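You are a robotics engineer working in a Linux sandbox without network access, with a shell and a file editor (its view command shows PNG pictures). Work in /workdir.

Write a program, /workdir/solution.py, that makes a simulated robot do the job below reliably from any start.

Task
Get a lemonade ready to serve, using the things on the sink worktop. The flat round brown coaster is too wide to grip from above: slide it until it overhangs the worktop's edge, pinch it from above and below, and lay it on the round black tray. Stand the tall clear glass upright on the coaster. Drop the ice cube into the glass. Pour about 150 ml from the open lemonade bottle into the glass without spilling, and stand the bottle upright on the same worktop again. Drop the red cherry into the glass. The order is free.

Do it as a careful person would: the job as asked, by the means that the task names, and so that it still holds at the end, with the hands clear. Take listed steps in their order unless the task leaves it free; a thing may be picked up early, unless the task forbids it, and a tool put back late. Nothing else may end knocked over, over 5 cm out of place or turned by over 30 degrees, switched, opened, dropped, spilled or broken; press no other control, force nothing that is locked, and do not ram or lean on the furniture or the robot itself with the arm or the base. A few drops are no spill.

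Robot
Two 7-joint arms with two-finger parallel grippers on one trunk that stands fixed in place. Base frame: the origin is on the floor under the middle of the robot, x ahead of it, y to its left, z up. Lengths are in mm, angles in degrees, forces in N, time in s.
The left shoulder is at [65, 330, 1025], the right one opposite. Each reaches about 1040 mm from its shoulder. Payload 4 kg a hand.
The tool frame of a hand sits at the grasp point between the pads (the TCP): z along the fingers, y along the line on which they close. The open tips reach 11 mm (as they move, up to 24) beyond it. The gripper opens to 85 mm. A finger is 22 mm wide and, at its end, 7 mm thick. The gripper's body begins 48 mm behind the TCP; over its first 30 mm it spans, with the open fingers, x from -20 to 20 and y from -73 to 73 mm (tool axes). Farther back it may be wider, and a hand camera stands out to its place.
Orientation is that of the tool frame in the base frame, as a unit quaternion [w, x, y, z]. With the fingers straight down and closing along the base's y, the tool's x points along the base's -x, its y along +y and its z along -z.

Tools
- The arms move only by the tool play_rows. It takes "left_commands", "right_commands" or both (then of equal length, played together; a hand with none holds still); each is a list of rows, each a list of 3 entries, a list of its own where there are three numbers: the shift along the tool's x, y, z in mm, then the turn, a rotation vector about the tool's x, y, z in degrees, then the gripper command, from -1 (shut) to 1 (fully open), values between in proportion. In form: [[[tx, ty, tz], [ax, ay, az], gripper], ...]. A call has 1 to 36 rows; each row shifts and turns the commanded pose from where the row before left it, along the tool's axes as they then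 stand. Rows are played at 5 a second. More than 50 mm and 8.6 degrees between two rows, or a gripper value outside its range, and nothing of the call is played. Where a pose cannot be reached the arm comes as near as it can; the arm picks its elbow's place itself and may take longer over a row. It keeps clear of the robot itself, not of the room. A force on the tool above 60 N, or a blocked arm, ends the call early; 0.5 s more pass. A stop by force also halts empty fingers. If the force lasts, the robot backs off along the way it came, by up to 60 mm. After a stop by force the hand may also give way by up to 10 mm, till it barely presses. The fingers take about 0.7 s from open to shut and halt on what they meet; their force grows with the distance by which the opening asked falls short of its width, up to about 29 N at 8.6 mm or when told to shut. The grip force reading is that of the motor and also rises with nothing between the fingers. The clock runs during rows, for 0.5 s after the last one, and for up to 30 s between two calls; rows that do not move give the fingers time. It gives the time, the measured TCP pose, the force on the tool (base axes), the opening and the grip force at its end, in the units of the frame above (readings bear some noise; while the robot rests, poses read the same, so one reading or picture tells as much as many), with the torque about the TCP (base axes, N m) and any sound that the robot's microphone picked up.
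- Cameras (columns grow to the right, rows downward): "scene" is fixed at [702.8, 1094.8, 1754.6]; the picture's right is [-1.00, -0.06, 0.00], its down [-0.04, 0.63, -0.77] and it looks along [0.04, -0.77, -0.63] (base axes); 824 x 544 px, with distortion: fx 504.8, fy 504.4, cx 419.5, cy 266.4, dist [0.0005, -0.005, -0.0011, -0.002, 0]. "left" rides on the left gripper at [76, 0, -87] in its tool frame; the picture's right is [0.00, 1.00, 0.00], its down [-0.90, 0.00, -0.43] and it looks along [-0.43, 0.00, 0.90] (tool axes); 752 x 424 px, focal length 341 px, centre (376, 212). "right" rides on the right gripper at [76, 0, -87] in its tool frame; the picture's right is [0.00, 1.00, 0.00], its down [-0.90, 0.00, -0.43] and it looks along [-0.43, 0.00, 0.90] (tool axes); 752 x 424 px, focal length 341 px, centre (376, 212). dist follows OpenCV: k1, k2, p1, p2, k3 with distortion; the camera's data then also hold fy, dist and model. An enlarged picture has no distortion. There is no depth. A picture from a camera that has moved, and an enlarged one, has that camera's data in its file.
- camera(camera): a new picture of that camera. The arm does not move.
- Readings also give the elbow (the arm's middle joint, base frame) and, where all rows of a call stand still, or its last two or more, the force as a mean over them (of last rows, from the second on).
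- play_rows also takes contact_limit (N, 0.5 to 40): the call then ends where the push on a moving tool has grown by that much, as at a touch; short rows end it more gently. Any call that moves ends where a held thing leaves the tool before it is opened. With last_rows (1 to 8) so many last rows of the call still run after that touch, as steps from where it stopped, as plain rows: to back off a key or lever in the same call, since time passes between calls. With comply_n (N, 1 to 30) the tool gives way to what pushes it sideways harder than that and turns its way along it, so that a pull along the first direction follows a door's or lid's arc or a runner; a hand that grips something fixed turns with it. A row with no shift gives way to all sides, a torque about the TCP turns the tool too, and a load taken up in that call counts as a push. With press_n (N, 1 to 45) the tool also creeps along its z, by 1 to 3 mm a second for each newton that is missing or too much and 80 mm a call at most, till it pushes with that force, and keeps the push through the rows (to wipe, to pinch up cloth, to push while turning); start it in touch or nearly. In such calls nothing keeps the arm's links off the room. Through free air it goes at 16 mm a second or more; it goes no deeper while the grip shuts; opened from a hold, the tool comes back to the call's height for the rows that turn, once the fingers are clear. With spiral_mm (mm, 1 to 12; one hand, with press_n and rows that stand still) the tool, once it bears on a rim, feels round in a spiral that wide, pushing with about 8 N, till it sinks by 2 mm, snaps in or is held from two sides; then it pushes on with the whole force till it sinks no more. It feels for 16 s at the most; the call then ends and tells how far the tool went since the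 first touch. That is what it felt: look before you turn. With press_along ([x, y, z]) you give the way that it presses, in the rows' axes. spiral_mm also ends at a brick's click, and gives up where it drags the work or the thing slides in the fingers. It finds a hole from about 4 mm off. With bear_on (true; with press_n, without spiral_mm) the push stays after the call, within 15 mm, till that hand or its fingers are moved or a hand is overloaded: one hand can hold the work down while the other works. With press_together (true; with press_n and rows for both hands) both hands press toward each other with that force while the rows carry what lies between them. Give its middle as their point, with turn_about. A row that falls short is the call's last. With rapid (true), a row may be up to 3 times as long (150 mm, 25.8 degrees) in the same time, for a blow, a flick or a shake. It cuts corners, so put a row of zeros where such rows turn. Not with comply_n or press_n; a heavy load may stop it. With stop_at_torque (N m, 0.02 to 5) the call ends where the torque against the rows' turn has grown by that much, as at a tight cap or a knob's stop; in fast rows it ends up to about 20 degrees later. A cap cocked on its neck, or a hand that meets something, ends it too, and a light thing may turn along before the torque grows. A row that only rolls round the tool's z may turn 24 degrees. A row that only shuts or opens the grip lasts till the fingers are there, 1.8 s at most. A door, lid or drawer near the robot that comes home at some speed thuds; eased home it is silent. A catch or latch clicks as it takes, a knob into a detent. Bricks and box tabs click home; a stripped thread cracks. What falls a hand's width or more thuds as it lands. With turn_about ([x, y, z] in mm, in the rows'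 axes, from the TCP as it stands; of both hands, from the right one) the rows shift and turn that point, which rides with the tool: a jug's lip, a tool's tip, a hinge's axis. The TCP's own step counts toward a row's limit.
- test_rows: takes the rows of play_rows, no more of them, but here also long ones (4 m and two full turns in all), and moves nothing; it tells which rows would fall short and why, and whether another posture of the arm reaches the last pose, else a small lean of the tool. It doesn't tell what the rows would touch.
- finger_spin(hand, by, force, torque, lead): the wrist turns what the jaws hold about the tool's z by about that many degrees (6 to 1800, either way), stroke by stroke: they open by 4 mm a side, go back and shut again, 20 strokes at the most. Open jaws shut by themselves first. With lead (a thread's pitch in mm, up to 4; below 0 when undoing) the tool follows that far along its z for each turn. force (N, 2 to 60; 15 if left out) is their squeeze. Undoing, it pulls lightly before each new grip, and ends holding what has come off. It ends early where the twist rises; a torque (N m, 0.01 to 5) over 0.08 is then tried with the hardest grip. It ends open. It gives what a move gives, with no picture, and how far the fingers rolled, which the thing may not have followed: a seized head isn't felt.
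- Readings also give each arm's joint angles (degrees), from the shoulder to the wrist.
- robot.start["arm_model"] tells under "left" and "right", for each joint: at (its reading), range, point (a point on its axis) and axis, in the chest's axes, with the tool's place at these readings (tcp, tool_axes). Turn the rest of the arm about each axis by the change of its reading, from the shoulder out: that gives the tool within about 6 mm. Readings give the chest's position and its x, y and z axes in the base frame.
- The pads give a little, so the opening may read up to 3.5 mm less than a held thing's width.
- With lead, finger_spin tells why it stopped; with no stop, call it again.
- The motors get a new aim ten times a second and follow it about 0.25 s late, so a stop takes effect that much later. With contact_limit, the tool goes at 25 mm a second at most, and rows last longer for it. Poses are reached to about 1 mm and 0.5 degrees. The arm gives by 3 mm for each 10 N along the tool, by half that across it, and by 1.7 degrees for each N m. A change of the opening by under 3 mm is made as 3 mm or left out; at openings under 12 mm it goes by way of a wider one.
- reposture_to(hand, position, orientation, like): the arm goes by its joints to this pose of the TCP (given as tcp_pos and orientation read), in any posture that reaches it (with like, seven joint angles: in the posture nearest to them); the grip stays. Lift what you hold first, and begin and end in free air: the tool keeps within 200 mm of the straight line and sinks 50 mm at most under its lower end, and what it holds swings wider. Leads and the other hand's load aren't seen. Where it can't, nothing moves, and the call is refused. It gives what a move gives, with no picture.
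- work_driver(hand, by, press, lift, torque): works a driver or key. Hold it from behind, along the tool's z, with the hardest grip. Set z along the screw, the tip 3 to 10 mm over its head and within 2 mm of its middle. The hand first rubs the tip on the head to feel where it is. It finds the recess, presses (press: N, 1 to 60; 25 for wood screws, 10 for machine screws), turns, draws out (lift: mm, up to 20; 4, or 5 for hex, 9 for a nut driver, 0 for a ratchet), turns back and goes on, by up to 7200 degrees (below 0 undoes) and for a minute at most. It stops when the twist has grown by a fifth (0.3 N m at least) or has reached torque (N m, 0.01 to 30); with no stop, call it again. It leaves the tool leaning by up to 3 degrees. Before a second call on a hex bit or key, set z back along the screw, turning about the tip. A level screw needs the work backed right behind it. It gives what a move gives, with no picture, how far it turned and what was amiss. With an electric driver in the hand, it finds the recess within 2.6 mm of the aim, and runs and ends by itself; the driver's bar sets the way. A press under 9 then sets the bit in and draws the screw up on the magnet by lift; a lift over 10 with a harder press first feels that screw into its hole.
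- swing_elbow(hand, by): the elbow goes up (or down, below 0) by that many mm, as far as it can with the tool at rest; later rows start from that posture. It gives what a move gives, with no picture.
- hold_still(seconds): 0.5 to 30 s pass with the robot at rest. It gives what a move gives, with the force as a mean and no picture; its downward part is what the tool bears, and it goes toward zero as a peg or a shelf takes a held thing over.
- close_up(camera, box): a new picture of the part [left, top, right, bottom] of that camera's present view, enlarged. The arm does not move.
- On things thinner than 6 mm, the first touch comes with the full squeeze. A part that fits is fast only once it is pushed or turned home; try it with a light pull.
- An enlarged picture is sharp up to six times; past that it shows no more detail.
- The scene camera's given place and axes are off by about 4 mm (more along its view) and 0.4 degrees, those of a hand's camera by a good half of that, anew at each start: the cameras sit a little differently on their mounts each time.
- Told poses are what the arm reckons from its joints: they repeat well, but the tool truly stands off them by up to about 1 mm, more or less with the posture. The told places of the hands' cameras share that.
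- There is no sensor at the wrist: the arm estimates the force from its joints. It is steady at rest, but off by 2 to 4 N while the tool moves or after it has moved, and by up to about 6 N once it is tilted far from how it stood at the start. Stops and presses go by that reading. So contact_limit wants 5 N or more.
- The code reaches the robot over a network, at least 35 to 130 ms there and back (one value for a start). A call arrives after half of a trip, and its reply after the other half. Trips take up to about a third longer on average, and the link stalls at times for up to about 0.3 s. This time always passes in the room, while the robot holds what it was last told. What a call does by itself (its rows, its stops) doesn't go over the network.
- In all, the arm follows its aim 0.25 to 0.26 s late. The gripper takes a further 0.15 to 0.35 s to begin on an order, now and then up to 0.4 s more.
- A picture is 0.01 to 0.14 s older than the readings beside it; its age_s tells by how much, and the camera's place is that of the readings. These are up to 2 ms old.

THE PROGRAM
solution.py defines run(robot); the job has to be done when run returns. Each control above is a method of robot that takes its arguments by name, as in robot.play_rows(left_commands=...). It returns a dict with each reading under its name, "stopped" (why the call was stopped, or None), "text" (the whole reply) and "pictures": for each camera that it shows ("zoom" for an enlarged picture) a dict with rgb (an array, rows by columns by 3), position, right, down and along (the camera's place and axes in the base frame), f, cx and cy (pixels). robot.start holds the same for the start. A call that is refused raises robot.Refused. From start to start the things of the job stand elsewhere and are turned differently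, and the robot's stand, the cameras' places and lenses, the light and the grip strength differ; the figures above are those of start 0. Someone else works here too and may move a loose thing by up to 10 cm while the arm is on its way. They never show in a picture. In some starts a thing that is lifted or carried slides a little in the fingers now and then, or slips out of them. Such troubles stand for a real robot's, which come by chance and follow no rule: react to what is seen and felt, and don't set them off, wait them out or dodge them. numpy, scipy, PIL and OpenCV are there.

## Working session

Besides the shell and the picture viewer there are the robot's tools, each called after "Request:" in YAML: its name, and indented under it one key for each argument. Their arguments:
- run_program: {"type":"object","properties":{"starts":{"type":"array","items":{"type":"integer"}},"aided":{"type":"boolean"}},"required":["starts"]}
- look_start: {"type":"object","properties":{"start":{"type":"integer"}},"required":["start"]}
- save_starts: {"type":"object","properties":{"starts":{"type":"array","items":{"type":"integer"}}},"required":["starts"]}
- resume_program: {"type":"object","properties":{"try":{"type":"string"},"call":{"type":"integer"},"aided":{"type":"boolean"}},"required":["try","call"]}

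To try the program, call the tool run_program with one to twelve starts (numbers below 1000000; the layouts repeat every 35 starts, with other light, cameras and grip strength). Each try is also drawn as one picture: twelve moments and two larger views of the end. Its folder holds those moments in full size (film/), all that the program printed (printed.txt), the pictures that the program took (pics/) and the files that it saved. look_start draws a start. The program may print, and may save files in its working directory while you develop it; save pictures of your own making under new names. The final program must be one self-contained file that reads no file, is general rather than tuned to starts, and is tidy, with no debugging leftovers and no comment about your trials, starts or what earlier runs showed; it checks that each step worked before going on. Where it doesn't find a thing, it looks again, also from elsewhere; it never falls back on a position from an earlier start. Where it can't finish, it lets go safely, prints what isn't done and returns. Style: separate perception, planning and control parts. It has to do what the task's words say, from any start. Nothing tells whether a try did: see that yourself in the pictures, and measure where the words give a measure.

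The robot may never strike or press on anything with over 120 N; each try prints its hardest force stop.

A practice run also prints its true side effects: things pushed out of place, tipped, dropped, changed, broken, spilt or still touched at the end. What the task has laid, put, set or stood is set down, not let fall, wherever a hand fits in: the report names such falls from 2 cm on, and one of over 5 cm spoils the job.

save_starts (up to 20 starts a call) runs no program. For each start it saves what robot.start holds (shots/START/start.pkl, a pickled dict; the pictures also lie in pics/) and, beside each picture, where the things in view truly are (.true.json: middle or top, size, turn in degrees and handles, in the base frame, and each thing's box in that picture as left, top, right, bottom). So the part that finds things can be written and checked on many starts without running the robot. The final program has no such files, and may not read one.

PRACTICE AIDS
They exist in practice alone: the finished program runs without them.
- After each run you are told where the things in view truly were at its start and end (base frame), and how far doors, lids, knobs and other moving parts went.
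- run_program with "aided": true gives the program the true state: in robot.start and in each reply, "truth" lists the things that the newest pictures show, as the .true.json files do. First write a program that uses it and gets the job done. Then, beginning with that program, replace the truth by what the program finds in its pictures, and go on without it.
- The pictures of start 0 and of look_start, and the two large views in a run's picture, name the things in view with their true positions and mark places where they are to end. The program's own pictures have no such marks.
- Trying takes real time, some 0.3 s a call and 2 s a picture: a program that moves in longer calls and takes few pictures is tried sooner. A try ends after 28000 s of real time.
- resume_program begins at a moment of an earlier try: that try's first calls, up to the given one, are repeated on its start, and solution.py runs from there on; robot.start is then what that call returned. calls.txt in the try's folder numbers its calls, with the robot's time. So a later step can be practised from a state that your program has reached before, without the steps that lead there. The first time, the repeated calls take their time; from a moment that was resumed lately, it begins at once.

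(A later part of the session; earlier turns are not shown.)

```bash
cd /workdir && cat src/20_picture.py src/22_patterns.py src/24_find.py
```

```text
# ======================================================================
# Perception
# ======================================================================

class Camera:
    """Where a camera stands and how it maps the room."""

    def __init__(self, data):
        self.position = np.array(data["position"], float)
        self.axes = np.array([data["right"], data["down"], data["along"]], float)
        self.focal = np.float32([data["f"], data.get("fy", data["f"])])
        self.centre = np.float32([data["cx"], data["cy"]])
        self.dist = np.float32(data.get("dist", np.zeros(5)))
        self.size = np.array(data["rgb"].shape[1::-1])

    def project(self, points):
        offsets = (np.asarray(points) - self.position).astype(np.float32)
        seen = (offsets.reshape(-1, 3) @ self.axes.T.astype(np.float32)).reshape(offsets.shape)
        depth = np.maximum(seen[..., 2], 1.0)
        x, y = seen[..., 0] / depth, seen[..., 1] / depth
        if self.dist.any():
            k1, k2, p1, p2, k3 = self.dist
            r = np.minimum(x * x + y * y, 2.0)
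            bulge = 1 + r * (k1 + r * (k2 + r * k3))
            x, y = (x * bulge + 2 * p1 * x * y + p2 * (r + 2 * x * x),
                    y * bulge + 2 * p2 * x * y + p1 * (r + 2 * y * y))
        (fx, fy), (cx, cy) = self.focal, self.centre
        return np.stack([x * fx + cx, y * fy + cy], -1)

    def pixel_size(self, points):
        """Millimetres per pixel at points."""
        return np.maximum((points - self.position) @ self.axes[2], 1.0) / self.focal[0]

    def in_frame(self, pose):
        """The same view, with the camera's place given in another frame."""
        other = copy.copy(self)
        other.position, other.axes = pose.local(self.position), self.axes @ pose.R
        return other

    def box_around(self, points):
        """The part of the picture, in its own proportions, that holds these points."""
        pixels = np.clip(self.project(points), 0, self.size)
        share = np.clip((np.ptp(pixels, axis=0) / self.size).max(), 1 / 6, 1.0)
        corner = np.clip((pixels.min(0) + pixels.max(0) - share * self.size) / 2, 0, (1 - share) * self.size)
        return [int(value) for value in (*corner, *(corner + share * self.size))]


class Picture(Camera):
    """A picture and the maps that are derived from it."""

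    def __init__(self, data, hidden=()):
        """hidden: the corners of bodies that are known to block the view."""
        super().__init__(data)
        self.rgb = data["rgb"]
        logs = self.logs()
        self.free = self.masked(np.ones(logs.shape[:2], np.float32), hidden)
        gx, gy = (cv2.Scharr(logs, cv2.CV_32F, *order) / 32 for order in ((1, 0), (0, 1)))
        squares = np.dstack([(gx * gx - gy * gy).mean(2), (2 * gx * gy).mean(2), (gx * gx + gy * gy).mean(2)])
        squares *= cv2.erode(self.free, np.ones((5, 5)))[..., None]
        energy = cv2.GaussianBlur(squares[..., 2], (0, 0), min(self.focal[0] / 200, 8.0))
        grain = max(4 * float(np.median(energy[self.free > 0])), 2e-5)
        hues = logs[..., :2] - logs[..., 1:]
        hues -= np.median(hues[self.free > 0], 0)
        self.tints = cv2.pyrDown(np.dstack([hues, np.abs(hues).sum(2), np.log1p(energy / grain)]))
        self.edge_maps = list(self.edges(squares, grain))

    def logs(self):
        return np.log(cv2.GaussianBlur(self.rgb.astype(np.float32), (0, 0), 0.7) + 25.0)

    @staticmethod
    def edges(squares, grain):
        """Ever coarser maps of the doubled direction of lines, as long as each line stands out (0 to 1)."""
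        near = cv2.GaussianBlur(squares, (0, 0), 0.9)
        for level in range(4):
            around = cv2.GaussianBlur(near[..., 2], (0, 0), 3.0)
            yield near[..., :2] / (0.7 * near[..., 2] + 0.6 * around + grain * 0.5 ** (level / 2))[..., None]
            near = cv2.GaussianBlur(cv2.pyrDown(near), (0, 0), 0.5)

    def masked(self, mask, bodies):
        for body in bodies:
            ahead = body[(body - self.position) @ self.axes[2] > 10]
            if len(ahead) > 2:
                outline = cv2.convexHull(np.clip(self.project(ahead), -30000, 30000).astype(np.int32))
                cv2.fillConvexPoly(mask, outline, 0.0)
        return mask

    def without(self, bodies, beyond=None):
        """The same picture without the parts that show these bodies, or that lie beyond an area."""
        other = copy.copy(self)
        other.free = self.masked(self.free.copy(), bodies)
        if beyond is not None:
            other.free *= 1 - self.masked(np.ones_like(self.free), [beyond])
        return other

    @staticmethod
    def sample(image, pixels):
        """The values of a map at these pixels; zero outside of it."""
        flat = pixels.reshape(-1, 2)
        padded = np.zeros((-(-len(flat) // 1024) * 1024, 2), np.float32)
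        padded[:len(flat)] = flat
        values = cv2.remap(image, padded.reshape(-1, 1024, 2), None, cv2.INTER_LINEAR)
        return values.reshape(len(padded), -1)[:len(flat)].reshape(pixels.shape[:-1] + image.shape[2:])

    def shows(self, points):
        return self.sample(self.free, self.project(points))

    def tint(self, points, weights):
        """A weighted sum of redness, yellowness, saturation and texture at the points, and whether they are in view."""
        pixels = self.project(points)
        return self.sample(self.tints, pixels / 2) @ np.float32(weights), self.sample(self.free, pixels)

    def support(self, points, tangents, tolerance):
        """How well a line in the picture runs along each tangent, within so many mm of its point."""
        pixels = self.project(points)
        along = self.project(points + tangents) - pixels
        a, b = along[..., 0], along[..., 1]
        width = tolerance / np.median(self.pixel_size(points.reshape(-1, 3)[::7]))
        level = int(np.clip(round(math.log2(width)), 0, 3))
        found = self.sample(self.edge_maps[level], pixels / 2 ** level)
        return (found[..., 0] * (b * b - a * a) - found[..., 1] * 2 * a * b) / (a * a + b * b + 1e-12)


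def arc(radius, height, count, spread=180.0):
    """Points and tangents of a level circle, so many degrees to either side of the x axis."""
    outward = np.array([heading(spread * ((2 * k + 1) / count - 1)) for k in range(count)])
    return np.stack([outward * radius + UP * height, np.cross(UP, outward)], 1)


def flanks(profile, count):
    """Points and tangents of both sides of a round body with this profile of radii and heights."""
    lines = []
    for (r0, z0), (r1, z1) in zip(profile, profile[1:]):
        for side, share in itertools.product((1, -1), (np.arange(count) + 0.5) / count):
            step = np.array([0.0, side * (r1 - r0), z1 - z0])
            lines.append([np.array([0.0, side * r0, z0]) + share * step, unit(step)])
    return np.array(lines)


def rings(count, *sizes, spread=180.0):
    return np.vstack([arc(radius, height, count, spread)[:, 0] for radius, height in sizes])


def weighted_mean(values, weights):
    return (values * weights).sum(-1) / (weights.sum(-1) + 1e-3)


@dataclass
class Pattern:
    """How a thing looks. Points are given from the middle of its foot, with x toward the camera."""
    lines: np.ndarray             # points and tangents of its edges
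    tint: tuple = None            # weights of the tints by which it stands out, scaled to give about 1
    inside: np.ndarray = None     # points that have this colour
    outside: np.ndarray = None    # points beside it, which have not
    faces: np.ndarray = None      # for a thing that is not round: the normal of the face that shows each edge

    def match(self, picture, places, tolerance):
        """Per place: how well the picture agrees with the pattern (up to 1), and how much of it is in view."""
        toward = unit((picture.position - places) * [1, 1, 0] + 1e-6)
        axes = np.stack([toward, np.cross(UP, toward), np.broadcast_to(UP, toward.shape)], 1)
        if self.faces is not None:
            axes = np.eye(3)
        points = places[:, None] + self.lines[:, 0] @ axes
        facing = 1.0 if self.faces is None else (picture.position - places) @ self.faces.T > 0
        seen = picture.shows(points) * facing
        score = weighted_mean(picture.support(points, self.lines[:, 1] @ axes, tolerance), seen)
        if self.tint:
            within = weighted_mean(*picture.tint(places[:, None] + self.inside @ axes, self.tint))
            beside, shown = picture.tint(places[:, None] + self.outside @ axes, self.tint)
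            usual = weighted_mean(beside, shown)
            contrast = within - usual - weighted_mean(np.abs(beside - usual[:, None]), shown)
            score = np.sqrt(np.maximum(score, 0) * np.maximum(np.tanh(contrast), 0)) * (shown.mean(1) > 0.3)
        return score, seen.sum(1) / (seen * 0 + facing).sum(1)

    def score(self, pictures, places, tolerance):
        """The agreement of all pictures that show each place."""
        total, weight = np.zeros((2, len(places)))
        probes = self.lines[::len(self.lines) // 4, 0]
        for picture in pictures:
            in_view = np.flatnonzero(picture.shows(places[:, None] + probes).any(1))
            for part in np.split(in_view, range(2000, len(in_view), 2000)) if len(in_view) else ():
                score, seen = self.match(picture, places[part], tolerance)
                total[part] += score * seen ** 2
                weight[part] += seen ** 2
        return total / (weight + 0.2)


def cube_pattern(yaw):
    """The outline of the ice cube, and the lines that its refraction shows at half its height."""
    half, lines, faces = ICE_SIDE / 2 - 0.3, [], []
    for quarter in range(0, 360, 90):
        out, along = heading(yaw + quarter), heading(yaw + quarter + 90)
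        for height, count, face in ((ICE_HEIGHT - 1, 2, UP), (ICE_HEIGHT / 2 + 0.5, 5, UP), (1.0, 3, out)):
            lines += [[half * out + (16 * (k + 0.5) / count - 8) * along + UP * height, along] for k in range(count)]
            faces += [face] * count
    return Pattern(np.array(lines), (0, -1.5, 0, 1.2), rings(8, (7, 12), (14, 12)), rings(16, (36, 12)),
                   np.array(faces))


ICE_YAWS = np.arange(0.0, 90.0, 7.5)
PATTERNS = {  # for each thing, one pattern for each way in which it may be turned
    "tray": [Pattern(np.vstack([arc(172, 20.5, 44), arc(158.5, 6, 20)]))],
    "coaster": [Pattern(arc(COASTER_RADIUS, 5, 32))],
    "glass": [Pattern(np.vstack([arc(31, 149.3, 40), arc(30, 3, 4, 60), flanks([(29.5, 15), (30.5, 140)], 7)]))],
    "bottle": [Pattern(np.vstack([arc(32, 60.5, 12, 75), arc(33, 123, 12, 75), arc(15.5, 217, 12, 100),
                                  flanks([(32, 62), (30, 95), (33, 123), (31, 150), (12, 208)], 3)]), (0, 2.5, 0, 0),
                       rings(8, (32, 63), (33, 120), (15.5, 217), spread=70),
                       np.vstack([rings(6, (32, 50), (15, 205), spread=60), flanks([(42, 70), (42, 125)], 4)[:, 0]]))],
    "ice": [cube_pattern(yaw) for yaw in ICE_YAWS],
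    "cherry": [Pattern(arc(CHERRY_RADIUS, CHERRY_RADIUS, 12), (2.5, 0, 0, 0), rings(6, (3, 10), (7, 10)),
                       rings(12, (18, 10)))],
    "cap": [Pattern(np.vstack([arc(16, 16, 12), flanks([(16, 2), (16, 14)], 2)]), (0, 2, 0, 0),
                    rings(6, (6, 16), (13, 14)), rings(12, (32, 8)))],
}


@dataclass
class Sighting:
    score: float
    place: np.ndarray
    variant: int = 0


def grid(centre, reach, step):
    """Points of a level square around a centre, in rows and columns."""
    offsets = np.arange(-round(reach / step), round(reach / step) + 1) * step
    x, y = np.meshgrid(offsets, offsets, indexing="ij")
    return centre + np.stack([x, y, np.zeros_like(x)], -1)


def best_of(patterns, pictures, places, tolerance):
    scores = np.array([pattern.score(pictures, places, tolerance) for pattern in patterns])
    variant, index = np.unravel_index(scores.argmax(), scores.shape)
    return Sighting(float(scores.max()), places[index], int(variant))


def sharpen(patterns, pictures, place, reach, tolerance):
    """The best fit near a place, to a fraction of a millimetre."""
    rough = best_of(patterns, pictures, grid(place, reach, reach / 3).reshape(-1, 3), max(tolerance, reach / 3))
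    if reach > 2.5:
        return sharpen(patterns, pictures, rough.place, reach / 3, tolerance)
    return rough


def candidates(patterns, pictures, places, step, allowed=True, count=6):
    """The likeliest places in a grid."""
    flat, allowed = places.reshape(-1, 3), np.broadcast_to(allowed, places.shape[:2])
    scores = np.full(allowed.shape, -1.0)
    scores[allowed] = np.max([p.score(pictures, flat[allowed.ravel()], 0.7 * step) for p in patterns[::4]], 0)
    peaks = np.flatnonzero((scores == ndimage.maximum_filter(scores, 5)) & allowed)
    return flat[peaks[np.argsort(-scores.ravel()[peaks])[:count]]]


SEEN = {"tray": 0.33, "coaster": 0.42, "glass": 0.48, "bottle": 0.43, "ice": 0.42, "cherry": 0.5, "cap": 0.45}
STAYS = 1.4         # how much more a sighting counts at the place where the thing was before
MOVED_BY = 130.0    # how far from its last place a thing is looked for at first


def find_eye(picture):
    """Where a hand's camera truly sits, from the open finger pads in a picture given in the tool frame."""
    rear, front = -26.7, 7.1
    edges = (((11, 43.8, rear), (11, 43.8, front), 8), ((11, 49, rear), (11, 49, front), 6),
             ((-10.6, 42.4, rear), (-10.6, 42.4, front), 8), ((11, 43, front), (11, 48, front), 4),
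             ((-10.6, 43, rear), (-10.6, 45.4, rear), 2), ((11, 45, rear), (11, 48, rear), 3))
    lines = np.array([[a + (b - a) * (k + 0.5) / count, unit(b - a)] for *ends, count in edges for side in (1, -1)
                      for a, b in [np.array(ends) * [1, side, 1]] for k in range(count)])
    eye = EYE
    for step, tolerance in ((2.0, 1.0), (0.7, 0.5), (0.25, 0.25)):
        eyes = eye + step * corners(*[range(-4, 5)] * 3)
        scores = picture.support(lines[:, 0] + (picture.position - eyes)[:, None], lines[:, 1], tolerance).mean(1)
        eye = eyes[scores.argmax()]
    return eye if scores.max() > 0.65 else EYE


def glare(picture, worktop):
    """The patch of the worktop under a hand's camera, in which the hand itself is mirrored."""
    return vec(picture.position, worktop.height) + circle(0.55 * (picture.position[2] - worktop.height), 12)


def sightings(world, name, pictures, centre=None):
    """Places at which a thing seems to be, best first: around a centre, or anywhere on the worktop."""
    worktop = world.worktop
    if name in ("ice", "cap"):
        others = world.bodies(but=("tray", name))
        pictures = [picture.without(others + [glare(picture, worktop)] * (centre is not None), worktop.surface(8))
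                    for picture in pictures]
    places = grid(worktop.at(300, 0), 700.0, 6.0) if centre is None else grid(centre, MOVED_BY, 6.0)
    places = world.set_down(name, places)
    allowed = worktop.margin(places) > (-10 if name == "coaster" else 20)
    for cylinder in world.clutter:
        allowed &= gap_to_cylinder(places, *cylinder) > 0
    rough = candidates(PATTERNS[name], pictures, places, 6.0, allowed)
    return sorted((sharpen(PATTERNS[name], pictures, place, 6.0, 1.5) for place in rough), key=lambda s: -s.score)


def noted(world, name, sighting):
    if name == "ice":
        world = replace(world, ice_yaw=ICE_YAWS[sighting.variant])
    return (world.with_move if name in world.places else world.with_place)(name, sighting.place)


def find_near(world, name, pictures):
    """The sighting of a thing near its last place, or None."""
    last = world.places[name]
    found = [replace(s, score=s.score * (STAYS if apart(s.place, last) < 15 else 1.0))
             for s in sightings(world, name, pictures, last)]
    return max((s for s in found if s.score >= SEEN[name]), key=lambda s: s.score, default=None)


def notice_moves(world, pictures, but):
    """The room, with the large things that are plainly seen elsewhere than before at their new places."""
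    for name in ("tray", "glass", "bottle"):
        if name in world.places and name not in but and pictures[0].shows(world.places[name] + UP * 20):
            found = find_near(world, name, pictures)
            if found and found.score > 0.55 and apart(found.place, world.places[name]) > 25:
                world = noted(world, name, found)
    return world


def find_things(world, names, pictures):
    """The room, with those of these things that are plainly seen on the worktop."""
    for name in names:
        found = sightings(world, name, pictures)[0]
        if found.score >= SEEN[name]:
            world = noted(world, name, found)
    return world


def line_scores(pictures, origin, normals, offsets, span, tolerance):
    """Support for level lines, one for each normal and each offset from the origin."""
    scores = []
    for normal in normals:
        along = np.cross(UP, normal)
        points = origin + offsets[:, None, None] * normal + span[:, None] * along
        seen = np.array([picture.shows(points) for picture in pictures])
        found = np.array([picture.support(points, along, tolerance) for picture in pictures])
        scores.append((found * seen).sum((0, 2)) / (seen.sum((0, 2)) + len(span) / 4))
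    return np.array(scores)


def nearest_line(scores, offsets):
    """The offset of the first clear line, going outward."""
    peaks = (scores == ndimage.maximum_filter1d(scores, 7)) & (scores >= 0.6 * scores.max())
    return float(offsets[peaks.argmax()])


def find_worktop(pictures, tray):
    """The edges of the worktop on which the tray lies."""
    along, offsets = np.linspace(-450, 450, 60), np.arange(TRAY_RADIUS + 10, 450, 3.0)
    azimuths = azimuth_of(tray) + np.arange(-70, 70, 1.0)
    front, back = (line_scores(pictures, tray, [sign * heading(a) for a in azimuths], offsets, along, 4.0)
                   for sign in (-1, 1))
    azimuths = azimuths[(front.max(1) + back.max(1) / 2).argmax()] + np.arange(-2, 2, 0.2)
    offsets = np.arange(TRAY_RADIUS + 10, 450, 1.0)
    front = line_scores(pictures, tray, [-heading(a) for a in azimuths], offsets, along, 1.0)
    azimuth = azimuths[front.max(1).argmax()]
    origin = tray - heading(azimuth) * nearest_line(front[front.max(1).argmax()], offsets)
    offsets = np.arange(TRAY_RADIUS + 60, 800, 2.0)
    ends = line_scores(pictures, origin + heading(azimuth) * 280, [heading(azimuth - 90), heading(azimuth + 90)],
                       offsets, np.linspace(-240, 240, 40), 2.0)
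    right, left = (nearest_line(scores, offsets) if scores.max() > 0.25 else offsets[-1] for scores in ends)
    return Worktop(origin, azimuth, -right, left)


def find_tray(pictures, centre, reach, step):
    rough = candidates(PATTERNS["tray"], pictures, grid(centre, reach, step), step, count=3)
    return max((sharpen(PATTERNS["tray"], pictures, place, step, 1.5) for place in rough), key=lambda s: s.score)


def find_room(pictures):
    """The worktop and the tray on it, or None."""
    rough = find_tray(pictures, np.array([600.0, 0.0, WORKTOP_HEIGHT]), 800.0, 10.0)
    heights = [find_tray(pictures, rough.place + UP * rise, 30.0, 6.0) for rise in range(-24, 25, 8)]
    tray = max(heights, key=lambda s: s.score - abs(s.place[2] - WORKTOP_HEIGHT) / 100)
    return World(find_worktop(pictures, tray.place), {"tray": tray.place}) if tray.score > 0.2 else None


def unexplored(world):
    """The room, as if anything up to a bottle's height stood all over the worktop."""
    return replace(world, clutter=[(world.worktop.at(320, left), 340, 240) for left in range(-600, 601, 200)])


def find_clutter(world, pictures):
    """Tall things that are no part of the job: columns that are coloured from every side."""
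    places = grid(world.worktop.at(300, 0), 700, 10.0)
    places = places[world.worktop.margin(places) > 0]
    columns = places[:, None] + UP * np.arange(15, 200, 15.0)[:, None]
    world = replace(world, clutter=[])
    while len(world.clutter) < 6:
        views = [picture.without(world.bodies(but=("tray", "glass", "ice"))) for picture in pictures]
        saturation, seen = np.array([view.tint(columns, (0, 0, 1, 0)) for view in views]).swapaxes(0, 1)
        votes = ((saturation > 0.4) * seen).sum(0)
        solid = np.where(votes > 0.7 * seen.sum(0) + 1.5, votes, 0.0)
        strength = solid.sum(1) * ((solid > 0).sum(1) >= 3)
        part = (strength > 0) & (np.linalg.norm(places - places[strength.argmax()], axis=1) < 55)
        if part.sum() < 4:
            break
        world.clutter.append((np.average(places[part], 0, strength[part]), 60.0, 280.0))
    return world


def find_all(pictures):
    """The worktop and what is plainly seen on it, or None. The ice is too faint to be sure of from afar."""
    world = find_room(pictures)
    if world is None:
        return None
    return find_clutter(find_things(world, ("bottle", "coaster", "cherry", "cap", "glass"), pictures), pictures)


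def find_slide(picture, pose, hold):
    """The hold on the glass as it is now, which may have slid down in the fingers."""
    places = pose.place(hold.foot) - UP * np.arange(60.0)[:, None]
    found = best_of(PATTERNS[hold.name], [picture], places, 1.0)
    return replace(hold, foot=pose.local(found.place)) if found.score > 0.4 else hold


def novelty(before, after, glass):
    """How much the lower part of the glass differs between two pictures from one place, against their grain."""
    across = np.cross(UP, unit(vec(before.position - glass, 0.0)))
    plane = np.array([across, UP, np.zeros(3)])
    patch = glass + UP * (GLASS_FLOOR + 22) + grid(np.zeros(3), 36, 0.5) @ plane
    inside = (np.abs((patch - glass) @ across) < 24) & (before.shows(patch) * after.shows(patch) > 0.5)
    if inside.mean() < 0.3:
        return 0.0

    def details(picture, shifts):
        logs = picture.logs()
        for shift in shifts:
            values = picture.sample(logs, picture.project(patch + shift))
            yield values - cv2.GaussianBlur(values, (0, 0), 10)

    new, = details(after, [np.zeros(3)])
    change = np.min([cv2.GaussianBlur(((new - old) ** 2).mean(2), (0, 0), 2)
                     for old in details(before, grid(np.zeros(3), 1.5, 0.5).reshape(-1, 3) @ plane)], 0)[inside]
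    return float(np.sqrt(np.percentile(change, 98) / np.percentile(change, 25)))
```

```bash
cd /workdir && cat src/26_pour_sight.py src/30_arm.py src/32_judge.py src/36_planner.py
```

```text
def inner_radius(height):
    return np.interp(height, (GLASS_FLOOR, GLASS_HEIGHT), GLASS_BORE)


def volume_up_to(height):
    """What the glass holds up to this height over its foot, in ml."""
    low, high = GLASS_BORE[0], inner_radius(height)
    return math.pi * (height - GLASS_FLOOR) * (low * low + low * high + high * high) / 3000


class Gauge:
    """Reads the level in the glass for a camera that stands still: the lemonade changes the look of the far wall."""

    HEIGHTS = np.arange(10.0, 145.0, 0.5)
    WET = 0.022    # the change in relative brightness from which the wall counts as wet

    def __init__(self, picture, glass, filled):
        """filled: the ml that are in the glass already."""
        far = -arc(1.0, 0.0, 31, 60)[:, 0] @ turn(UP, azimuth_of(picture.position - glass)).T
        heights = self.HEIGHTS[:, None, None]
        self.pixels = picture.project(glass + inner_radius(heights) * far + heights * UP)
        self.open = np.array([filled == 0 or volume_up_to(height) > filled for height in self.HEIGHTS])
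        self.dry, self.has_risen = [self.wall(picture)], False

    def wall(self, picture):
        return picture.sample(picture.logs(), self.pixels)

    def read(self, picture):
        """The ml up to the surface; None if it is not seen to have risen."""
        wall = self.wall(picture)
        change = wall - np.array(self.dry)
        change -= np.median(change[:, self.HEIGHTS > 105], (1, 2), keepdims=True)
        strength = np.percentile(np.abs(change).mean(3).min(0), 25, axis=1)
        wet = np.cumsum(np.clip(strength / self.WET - 1, -1, 1) * self.open)
        if wet.max() >= 8:
            self.has_risen = True
            return volume_up_to(max(GLASS_FLOOR, self.HEIGHTS[wet.argmax()]))
        if not self.has_risen:
            self.dry.append(wall)
        return None


NECK = Pattern(np.vstack([arc(15.5, 217, 20), arc(MOUTH_RADIUS - 1, BOTTLE_HEIGHT, 12),
                          flanks([(28, 162), (13, 205)], 5)]),
               (0, 4.0, 0, 0), rings(12, (14.5, 217)), rings(12, (21, 217), (8, 200)))


def find_neck(picture, pose, hold, sideways):
    """How far the held bottle's neck is off its place: along the bottle, and up to so far along the fingers."""
    bottle = picture.in_frame(Pose(pose.place(hold.foot), pose.R @ hold.upright.T))
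    shifts = np.array([along * UP + across * heading(hold.azimuth) for along in np.arange(-60.0, 31.0)
                       for across in np.arange(-sideways, sideways + 1.0)])
    return best_of([NECK], [bottle], shifts, 1.5)


# ======================================================================
# Planning
# ======================================================================

SIDES = ("right", "left")
OTHER = {"left": "right", "right": "left"}


class Arm:
    """Kinematics of one arm, for many postures at once (angles in degrees)."""

    ELBOW, WRIST = 13, 20    # among the points along the arm

    def __init__(self, model, chest, chest_axes):
        axes = np.array(chest_axes, float)
        self.rest = np.array(model["at"])
        self.low, self.high = np.array(model["range"]).T
        self.points = np.array(chest) + np.array(model["point"]) @ axes
        self.axes = unit(np.array(model["axis"]) @ axes)
        self.tcp = np.array(chest) + np.array(model["tcp"]) @ axes
        self.tool = (np.array(model["tool_axes"]) @ axes).T
        self.skews = np.array([np.cross(np.eye(3), a) for a in self.axes])
        self.shoulder = vec(self.points[0], self.points[1][2])

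    def forward(self, q):
        """TCP, tool axes, and a point on and the direction of each joint's axis."""
        angles = np.radians(q - self.rest)[..., None, None]
        R = np.eye(3) + np.sin(angles) * self.skews + (1 - np.cos(angles)) * (self.skews @ self.skews)
        for k in range(1, 7):
            R[:, k] = R[:, k - 1] @ R[:, k]
        spans = np.diff(np.vstack([self.points, self.tcp]), axis=0)
        ends = self.points[0] + np.cumsum((R @ spans[..., None])[..., 0], 1)
        points = np.concatenate([np.tile(self.points[0], (len(q), 1, 1)), ends[:, :-1]], 1)
        return ends[:, -1], R[:, -1] @ self.tool, points, (R @ self.axes[..., None])[..., 0]

    def links(self, q):
        """Points along the arm, from its base to the TCP."""
        tcp, _, joints, _ = self.forward(q)
        knots = [joints[:, 0] - UP * 150, joints[:, 1], joints[:, 3], joints[:, 5], tcp]
        shares = np.linspace(0, 1, 7)[:, None, None]
        return np.concatenate([a + shares * (b - a) for a, b in zip(knots, knots[1:])]).transpose(1, 0, 2)

    def solve(self, q, poses, rounds, raise_elbow=False):
        """Postures near q that reach the poses, and what they miss in mm."""
        p, R, lever = np.array([pose.p for pose in poses]), np.array([pose.R for pose in poses]), 250.0
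        low, high = np.minimum(self.low, q), np.maximum(self.high, q)
        for step in range(rounds + 1):
            at, axes_now, points, axes = self.forward(q)
            rest = R @ axes_now.transpose(0, 2, 1)
            sine = (rest - rest.transpose(0, 2, 1))[:, [2, 0, 1], [1, 2, 0]] / 2 + 1e-9
            angle = np.arctan2(np.linalg.norm(sine, axis=1), (np.trace(rest, axis1=1, axis2=2) - 1) / 2)
            error = np.hstack([p - at, lever * angle[:, None] * unit(sine)])
            miss = np.linalg.norm(error, axis=1)
            if step == rounds:
                return q, miss
            J = np.concatenate([np.cross(axes, at[:, None] - points), lever * axes], 2)
            inverse = J @ np.linalg.inv(J.transpose(0, 2, 1) @ J + 100.0 * np.eye(6))
            wish = np.zeros_like(q)
            if raise_elbow and step < rounds - 2:
                wish[:, :3] = np.cross(axes[:, :3], points[:, 3:4] - points[:, :3])[..., 2] / 1500
                wish[:, 2] -= 0.05 * np.radians(q[:, 2])
                wish += 0.01 * (np.maximum(self.low + 25 - q, 0) - np.maximum(q - self.high + 25, 0))
            error -= np.einsum("njk,nj->nk", J, wish)
            change = np.degrees(wish + np.einsum("njk,nk->nj", inverse, error))
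            change /= np.maximum(1.0, np.abs(change).max(1, keepdims=True) / 25.0)
            q = np.clip(q + change, low, high)

    def postures_for(self, poses):
        """Elbow-up postures for the poses: all with the wrist bent down, then all with it bent up."""
        poses = poses * 2
        R = np.array([pose.R for pose in poses])
        wrist = np.array([pose.backed(WRIST_LENGTH).p for pose in poses]) - self.shoulder
        q = np.tile([0.0, 25.0, 0.0, 95.0, 0.0, 50.0, 0.0], (len(poses), 1))
        q[:, 0] = np.degrees(np.arctan2(wrist[:, 1], wrist[:, 0])) * np.sign(self.axes[0][2])
        q[len(poses) // 2:, 5] *= -1
        _, axes_now, _, axes = self.forward(q)
        rest = axes_now.transpose(0, 2, 1) @ R
        roll = np.arctan2(rest[:, 1, 0] - rest[:, 0, 1], rest[:, 0, 0] + rest[:, 1, 1])
        q[:, 6] = np.degrees(roll) * np.sign(np.einsum("nk,nk->n", axes[:, 6], axes_now[:, :, 2]))
        return self.solve(np.clip(q, self.low, self.high), poses, 25, raise_elbow=True)[0]

    def elbow_height(self, q):
        return self.links(q)[:, self.ELBOW, 2] - self.shoulder[2]

    def moment(self, links, load):
        """The moment of the arm's weight about the shoulder in N m, with a load of so many kg in the hand."""
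        levers = (links - self.shoulder)[..., :2] / 100
        own = 2 * levers[:, self.ELBOW] + 2 * levers[:, self.WRIST] + levers[:, -1]
        return np.linalg.norm(own + load[:, None] * levers[:, -1], axis=1)

    def swivel(self, links):
        """Degrees by which the plane of upper arm and forearm leans to one side."""
        normals = unit(np.cross(links[:, self.ELBOW] - self.shoulder, links[:, self.WRIST] - self.shoulder) + 1e-6)
        return np.degrees(np.arcsin(np.abs(normals[:, 2])))

    def slack(self, q):
        """Degrees left to the nearest joint limit."""
        return np.minimum(q - self.low, self.high - q).min(-1)


MARGIN = 6.0    # that the hand keeps from things


@dataclass
class Leg:
    """Poses that a hand passes in straight lines, and what it must keep clear on the way."""
    poses: list
    cost: float = 0.0
    opening: float = OPEN
    ignore: tuple = ()       # things that the hand or its load is meant to touch
    carries: Hold = None
    takes: Hold = None       # what the hand holds after this leg
    looks: int = 2           # how many of the first poses are for looking at the thing to be taken
    margin: float = MARGIN
    tilt: object = None


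@dataclass
class Plan:
    """Legs for one hand, one after the other, with the joint angles at their poses."""
    side: str
    poses: tuple = ()
    postures: tuple = ()
    hold: Hold = None
    legs: tuple = ()
    cost: float = 0.0

    def way_along(self, leg):
        return list(self.poses[-1:] or leg.poses[:1]) + leg.poses


class Judge:
    """Tells which legs an arm can follow without touching anything, and ranks them."""

    LINK_RADIUS = 55.0
    STRENGTH = 33.8    # N m that the shoulder can still lift

    def __init__(self, arms, world, bystanders, variety):
        """bystanders: for each arm, the postures in which it stands while the other one moves.
        variety: the most that is added to a leg's cost by chance, so that a plan that failed gives way to others."""
        self.arms, self.world, self.variety = arms, world, variety
        self.bystander = {side: cKDTree(arms[OTHER[side]].links(np.array(bystanders[OTHER[side]])).reshape(-1, 3))
                          for side in SIDES}

    def gap_to_other_arm(self, side, points):
        return self.bystander[side].query(points, distance_upper_bound=250.0)[0] - self.LINK_RADIUS - 25.0

    def hand_gap(self, side, poses, leg):
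        """The least room that hand and load have between these poses; below zero the way is blocked."""
        shape, ignore = hand_points(leg.opening), leg.ignore
        keep = np.where(np.arange(len(shape)) < PAD_POINTS, -1.0, 4.0)
        if leg.carries:
            shape, ignore = np.vstack([shape, leg.carries.points]), ignore + (leg.carries.name,)
            keep = np.r_[keep, np.full(len(leg.carries.points), -8.0)]
        passed = sweep(poses, 20.0, 5.0)
        points = np.array([pose.p for pose in passed])[:, None] + shape @ np.array([pose.R.T for pose in passed])
        if (self.world.gap_to_room(points) < keep).any():
            return -1.0
        gap = self.world.gap_to_things(points, ignore).min() - leg.margin
        if gap < 0:
            return gap
        column = gap_to_cylinder(points, self.arms[side].shoulder, 65.0, 70.0)
        return min(gap, column.min(), self.gap_to_other_arm(side, points[::3, ::3]).min())

    def clearance(self, pose, opening):
        """The room that an empty hand has in this pose."""
        points = pose.place(hand_points(opening))
        return min(self.world.gap_to_room(points).min(), self.world.gap_to_things(points).min())

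    def arm_gap(self, side, links):
        """The room that elbow and forearm have."""
        forearm = links[:, Arm.ELBOW:Arm.WRIST + 1]
        lowest = forearm - UP * self.LINK_RADIUS / 2
        gap = np.minimum(self.world.gap_to_things(lowest), self.world.gap_to_room(lowest))
        return np.minimum(gap, self.gap_to_other_arm(side, forearm)).min(1) - self.LINK_RADIUS

    def follow(self, side, ways, q, loads=0.0):
        """Tracks ways of equal length from the postures q; gives the postures and a cost for each way."""
        arm, postures = self.arms[side], []
        reached, loads = np.ones(len(ways), bool), np.broadcast_to(loads, len(ways))
        slack, bend, gap, reserve = np.full((4, len(ways)), 99.0)
        for k in range(1, len(ways[0])):
            ends = [way[k - 1:k + 1] for way in ways]
            count = 1 + int(max(max(distance / 70, angle / 14) for distance, angle in (a.gap(b) for a, b in ends)))
            steps = [a.toward(b, np.arange(1, count + 1) / count) for a, b in ends]
            for i in range(count):
                last = i == count - 1
                q, miss = arm.solve(q, [way[i] for way in steps], 7 if last else 4)
                links = arm.links(q)
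                reached &= miss < (2.0 if last else 8.0)
                slack, bend = np.minimum(slack, arm.slack(q)), np.minimum(bend, q[:, 3])
                gap = np.minimum(gap, self.arm_gap(side, links))
                reserve = np.minimum(reserve, self.STRENGTH - arm.moment(links, loads))
            postures.append(q)
        cost = (np.maximum(0, 15 - slack) / 6 + np.maximum(0, 35 - bend) / 10 + np.maximum(0, 25 - gap) / 15
                + np.maximum(0, 2 - reserve) + np.maximum(0, arm.swivel(links) - 40) / 30
                + np.maximum(0, 150 - arm.elbow_height(q)) / 100)
        return np.stack(postures, 1), np.where(reached & (gap > 0) & (reserve > 0), cost, np.inf)

    def appended(self, side, offers):
        """For offers of (plan, leg, cost): the plans with the leg added, where it can be followed."""
        if offers[0][0].poses:
            q = np.array([plan.postures[-1] for plan, _, _ in offers])
        else:
            q = self.arms[side].postures_for([leg.poses[0] for _, leg, _ in offers])
            offers = offers * (len(q) // len(offers))
        longest = max(len(leg.poses) for _, leg, _ in offers)
        ways = [plan.way_along(leg) + leg.poses[-1:] * (longest - len(leg.poses)) for plan, leg, _ in offers]
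        loads = [MASSES.get(leg.carries.name, 0.0) if leg.carries else 0.0 for _, leg, _ in offers]
        postures, costs = self.follow(side, ways, q, loads)
        return [Plan(side, plan.poses + tuple(leg.poses), plan.postures + tuple(angles[:len(leg.poses)]),
                     leg.takes or plan.hold, plan.legs + (leg,), cost + more)
                for (plan, leg, cost), angles, more in zip(offers, postures, costs) if np.isfinite(more)]

    def extend(self, plans, stage, wanted):
        """The plans, each with a leg of this stage added; the likeliest are judged first, till there are enough."""
        offers = sorted(((plan, leg, plan.cost + leg.cost + self.variety * random.random())
                         for plan in plans for leg in stage(plan)), key=lambda offer: offer[2])
        found, batch = [], []
        for index, (plan, leg, cost) in enumerate(offers, 1):
            gap = self.hand_gap(plan.side, plan.way_along(leg), leg)
            if gap >= 0:
                batch.append((plan, leg, cost + max(0.0, 20 - gap) / 12))
            if batch and (len(batch) == 8 + 2 * wanted or index == len(offers)):
                found, batch = sorted(found + self.appended(plan.side, batch), key=lambda p: p.cost), []
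                if len(found) >= wanted and found[0].cost < cost + 1.0:
                    break
        return found[:2 * wanted]

    def search(self, start, *stages):
        """Plans that lead from the start through one leg of each stage; best first."""
        for wanted in (3, 24):
            plans, exhausted = [start], True
            for stage in stages:
                plans = self.extend(plans, stage, wanted)
                exhausted &= len(plans) < wanted
            if plans or exhausted:
                break
        return plans

    def swing_is_clear(self, side, start, goal):
        """Whether the hand stays clear while the joints turn evenly from one posture to another."""
        p, R, _, _ = self.arms[side].forward(start + np.linspace(0, 1, 20)[:, None] * (goal - start))
        points = p[:, None] + hand_points(OPEN) @ R.transpose(0, 2, 1)
        return min(self.world.gap_to_room(points).min(), self.world.gap_to_things(points).min()) > 20


class Planner:
    """Chooses the hand and the poses for a step. Each method gives its plans best first."""

    def __init__(self, arms, world, bystanders, variety=0.0):
        self.arms, self.world, self.bystanders = arms, world, bystanders
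        self.moves, self.judge = Moves(arms, world), Judge(arms, world, bystanders, variety)

    def supposing(self, name, place):
        return Planner(self.arms, self.world.with_place(name, place), self.bystanders, self.judge.variety)

    def by_either_hand(self, *stages, sides=SIDES):
        return sorted((plan for side in sides for plan in self.judge.search(Plan(side), *stages)),
                      key=lambda plan: plan.cost)

    def onward(self, state, *stages):
        """Plans that go on from where a hand is now."""
        return self.judge.search(state, *stages)

    # ---- the steps ----

    def push(self):
        """Draw the coaster to a place on the edge at which it can be pinched."""
        plans, moves = [], self.moves
        for slant in sorted(range(-60, 61, 12), key=abs):
            pushes = self.by_either_hand(moves.forks(slant), moves.draws, moves.leaves)
            if pushes:
                spot = pushes[0].legs[1].poses[-1].place(pushes[0].hold.foot)
                pinches = self.supposing("coaster", spot).pinch()
                plans += [replace(push, cost=push.cost + pinches[0].cost) for push in pushes if pinches]
            if plans and min(plan.cost for plan in plans) < 8.5 + abs(slant) / 12:
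                break
        return sorted(plans, key=lambda plan: plan.cost)

    def pinch(self):
        return self.by_either_hand(self.moves.pinches, self.moves.lays, self.moves.lowerings)

    def shift(self, name, goal, halts=False):
        return self.by_either_hand(self.moves.side_grasps(name), self.moves.carries(goal, halts), self.moves.releases)

    def drop(self, name):
        return self.by_either_hand(self.moves.top_grasps(name), self.moves.drops)

    def pour(self):
        return self.by_either_hand(self.moves.side_grasps("bottle"), self.moves.pour_starts, self.moves.pours)

    def make_room(self, plan_step, needed):
        """Plans that stand the glass or the bottle aside, if that frees the way for a step with another thing."""
        for name in ("glass", "bottle"):
            if name == needed or name not in self.world.places or self.world.rests_on(name, "tray", TRAY_RADIUS):
                continue
            if plan_step(self.supposing(name, None)):
                for place in self.moves.free_places(name, self.world.places[name])[:12]:
                    plans = self.shift(name, place)
                    if plans and plan_step(self.supposing(name, place)):
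                        return plans
        return []

    # ---- getting there ----

    def escape(self, state, opening):
        """The short way out for a hand that stands too close to something; none if it stands free."""
        now = state.poses[-1]
        if self.judge.clearance(now, opening) > MARGIN + 4:
            return []
        ways = [[now, now.backed(back), now.backed(back).moved(UP * rise)]
                for back, rise in ((0, 110), (40, 90), (90, 60), (90, 0))]
        _, costs = self.judge.follow(state.side, ways, np.tile(state.postures[-1], (len(ways), 1)))
        room = [np.mean([min(self.judge.clearance(pose, opening), 20.0) for pose in sweep(way, 15.0, 5.0)])
                for way in ways]
        return ways[np.argmax(room - np.minimum(costs, 100.0))][1:]

    def fitted(self, plan, arrivals):
        """Ways that arrive at the plan's first pose, dearer as they leave the arm less able to go on; best first."""
        postures = np.array([plan.postures[0]] + [way.postures[-1] for way in arrivals])
        _, costs = self.judge.follow(plan.side, [plan.poses[:1] + plan.poses] * len(postures), postures)
        costs, elbows = np.minimum(costs, 6.0), self.arms[plan.side].links(postures)[:, Arm.ELBOW]
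        extras = 3 * np.maximum(0, costs - costs[0]) + np.maximum(0, np.linalg.norm(elbows - elbows[0], axis=1) - 90) / 35
        return sorted((replace(way, cost=way.cost + extra) for way, extra in zip(arrivals, extras[1:])),
                      key=lambda way: way.cost)

    def suits(self, state, plan):
        """Whether an arm that has come to the plan's first pose is about as able to go on as was planned."""
        return self.fitted(plan, [state])[0].cost < 3.0

    def direct_way(self, state, plan):
        """Poses that lead to the plan's first pose without a change of posture, or None."""
        ways = self.fitted(plan, self.onward(state, self.moves.transits(plan.poses[0])))
        return ways[0].poses[1:] if ways and ways[0].cost < 3.0 else None

    def way_with_swing(self, state, plan):
        """A way up into free air, and one that leads from there, in a new posture, down to the plan."""
        ups = self.onward(state, self.moves.heights(state.poses[-1])) or [state]
        downs = self.judge.search(Plan(plan.side), self.moves.heights(plan.poses[0]),
                                  self.moves.transits(plan.poses[0]))
        pairs = sorted(itertools.product(ups, self.fitted(plan, downs)), key=lambda pair: pair[0].cost + pair[1].cost)
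        return next(((up, down) for up, down in pairs
                     if self.judge.swing_is_clear(plan.side, up.postures[-1], down.postures[0])), None)
```

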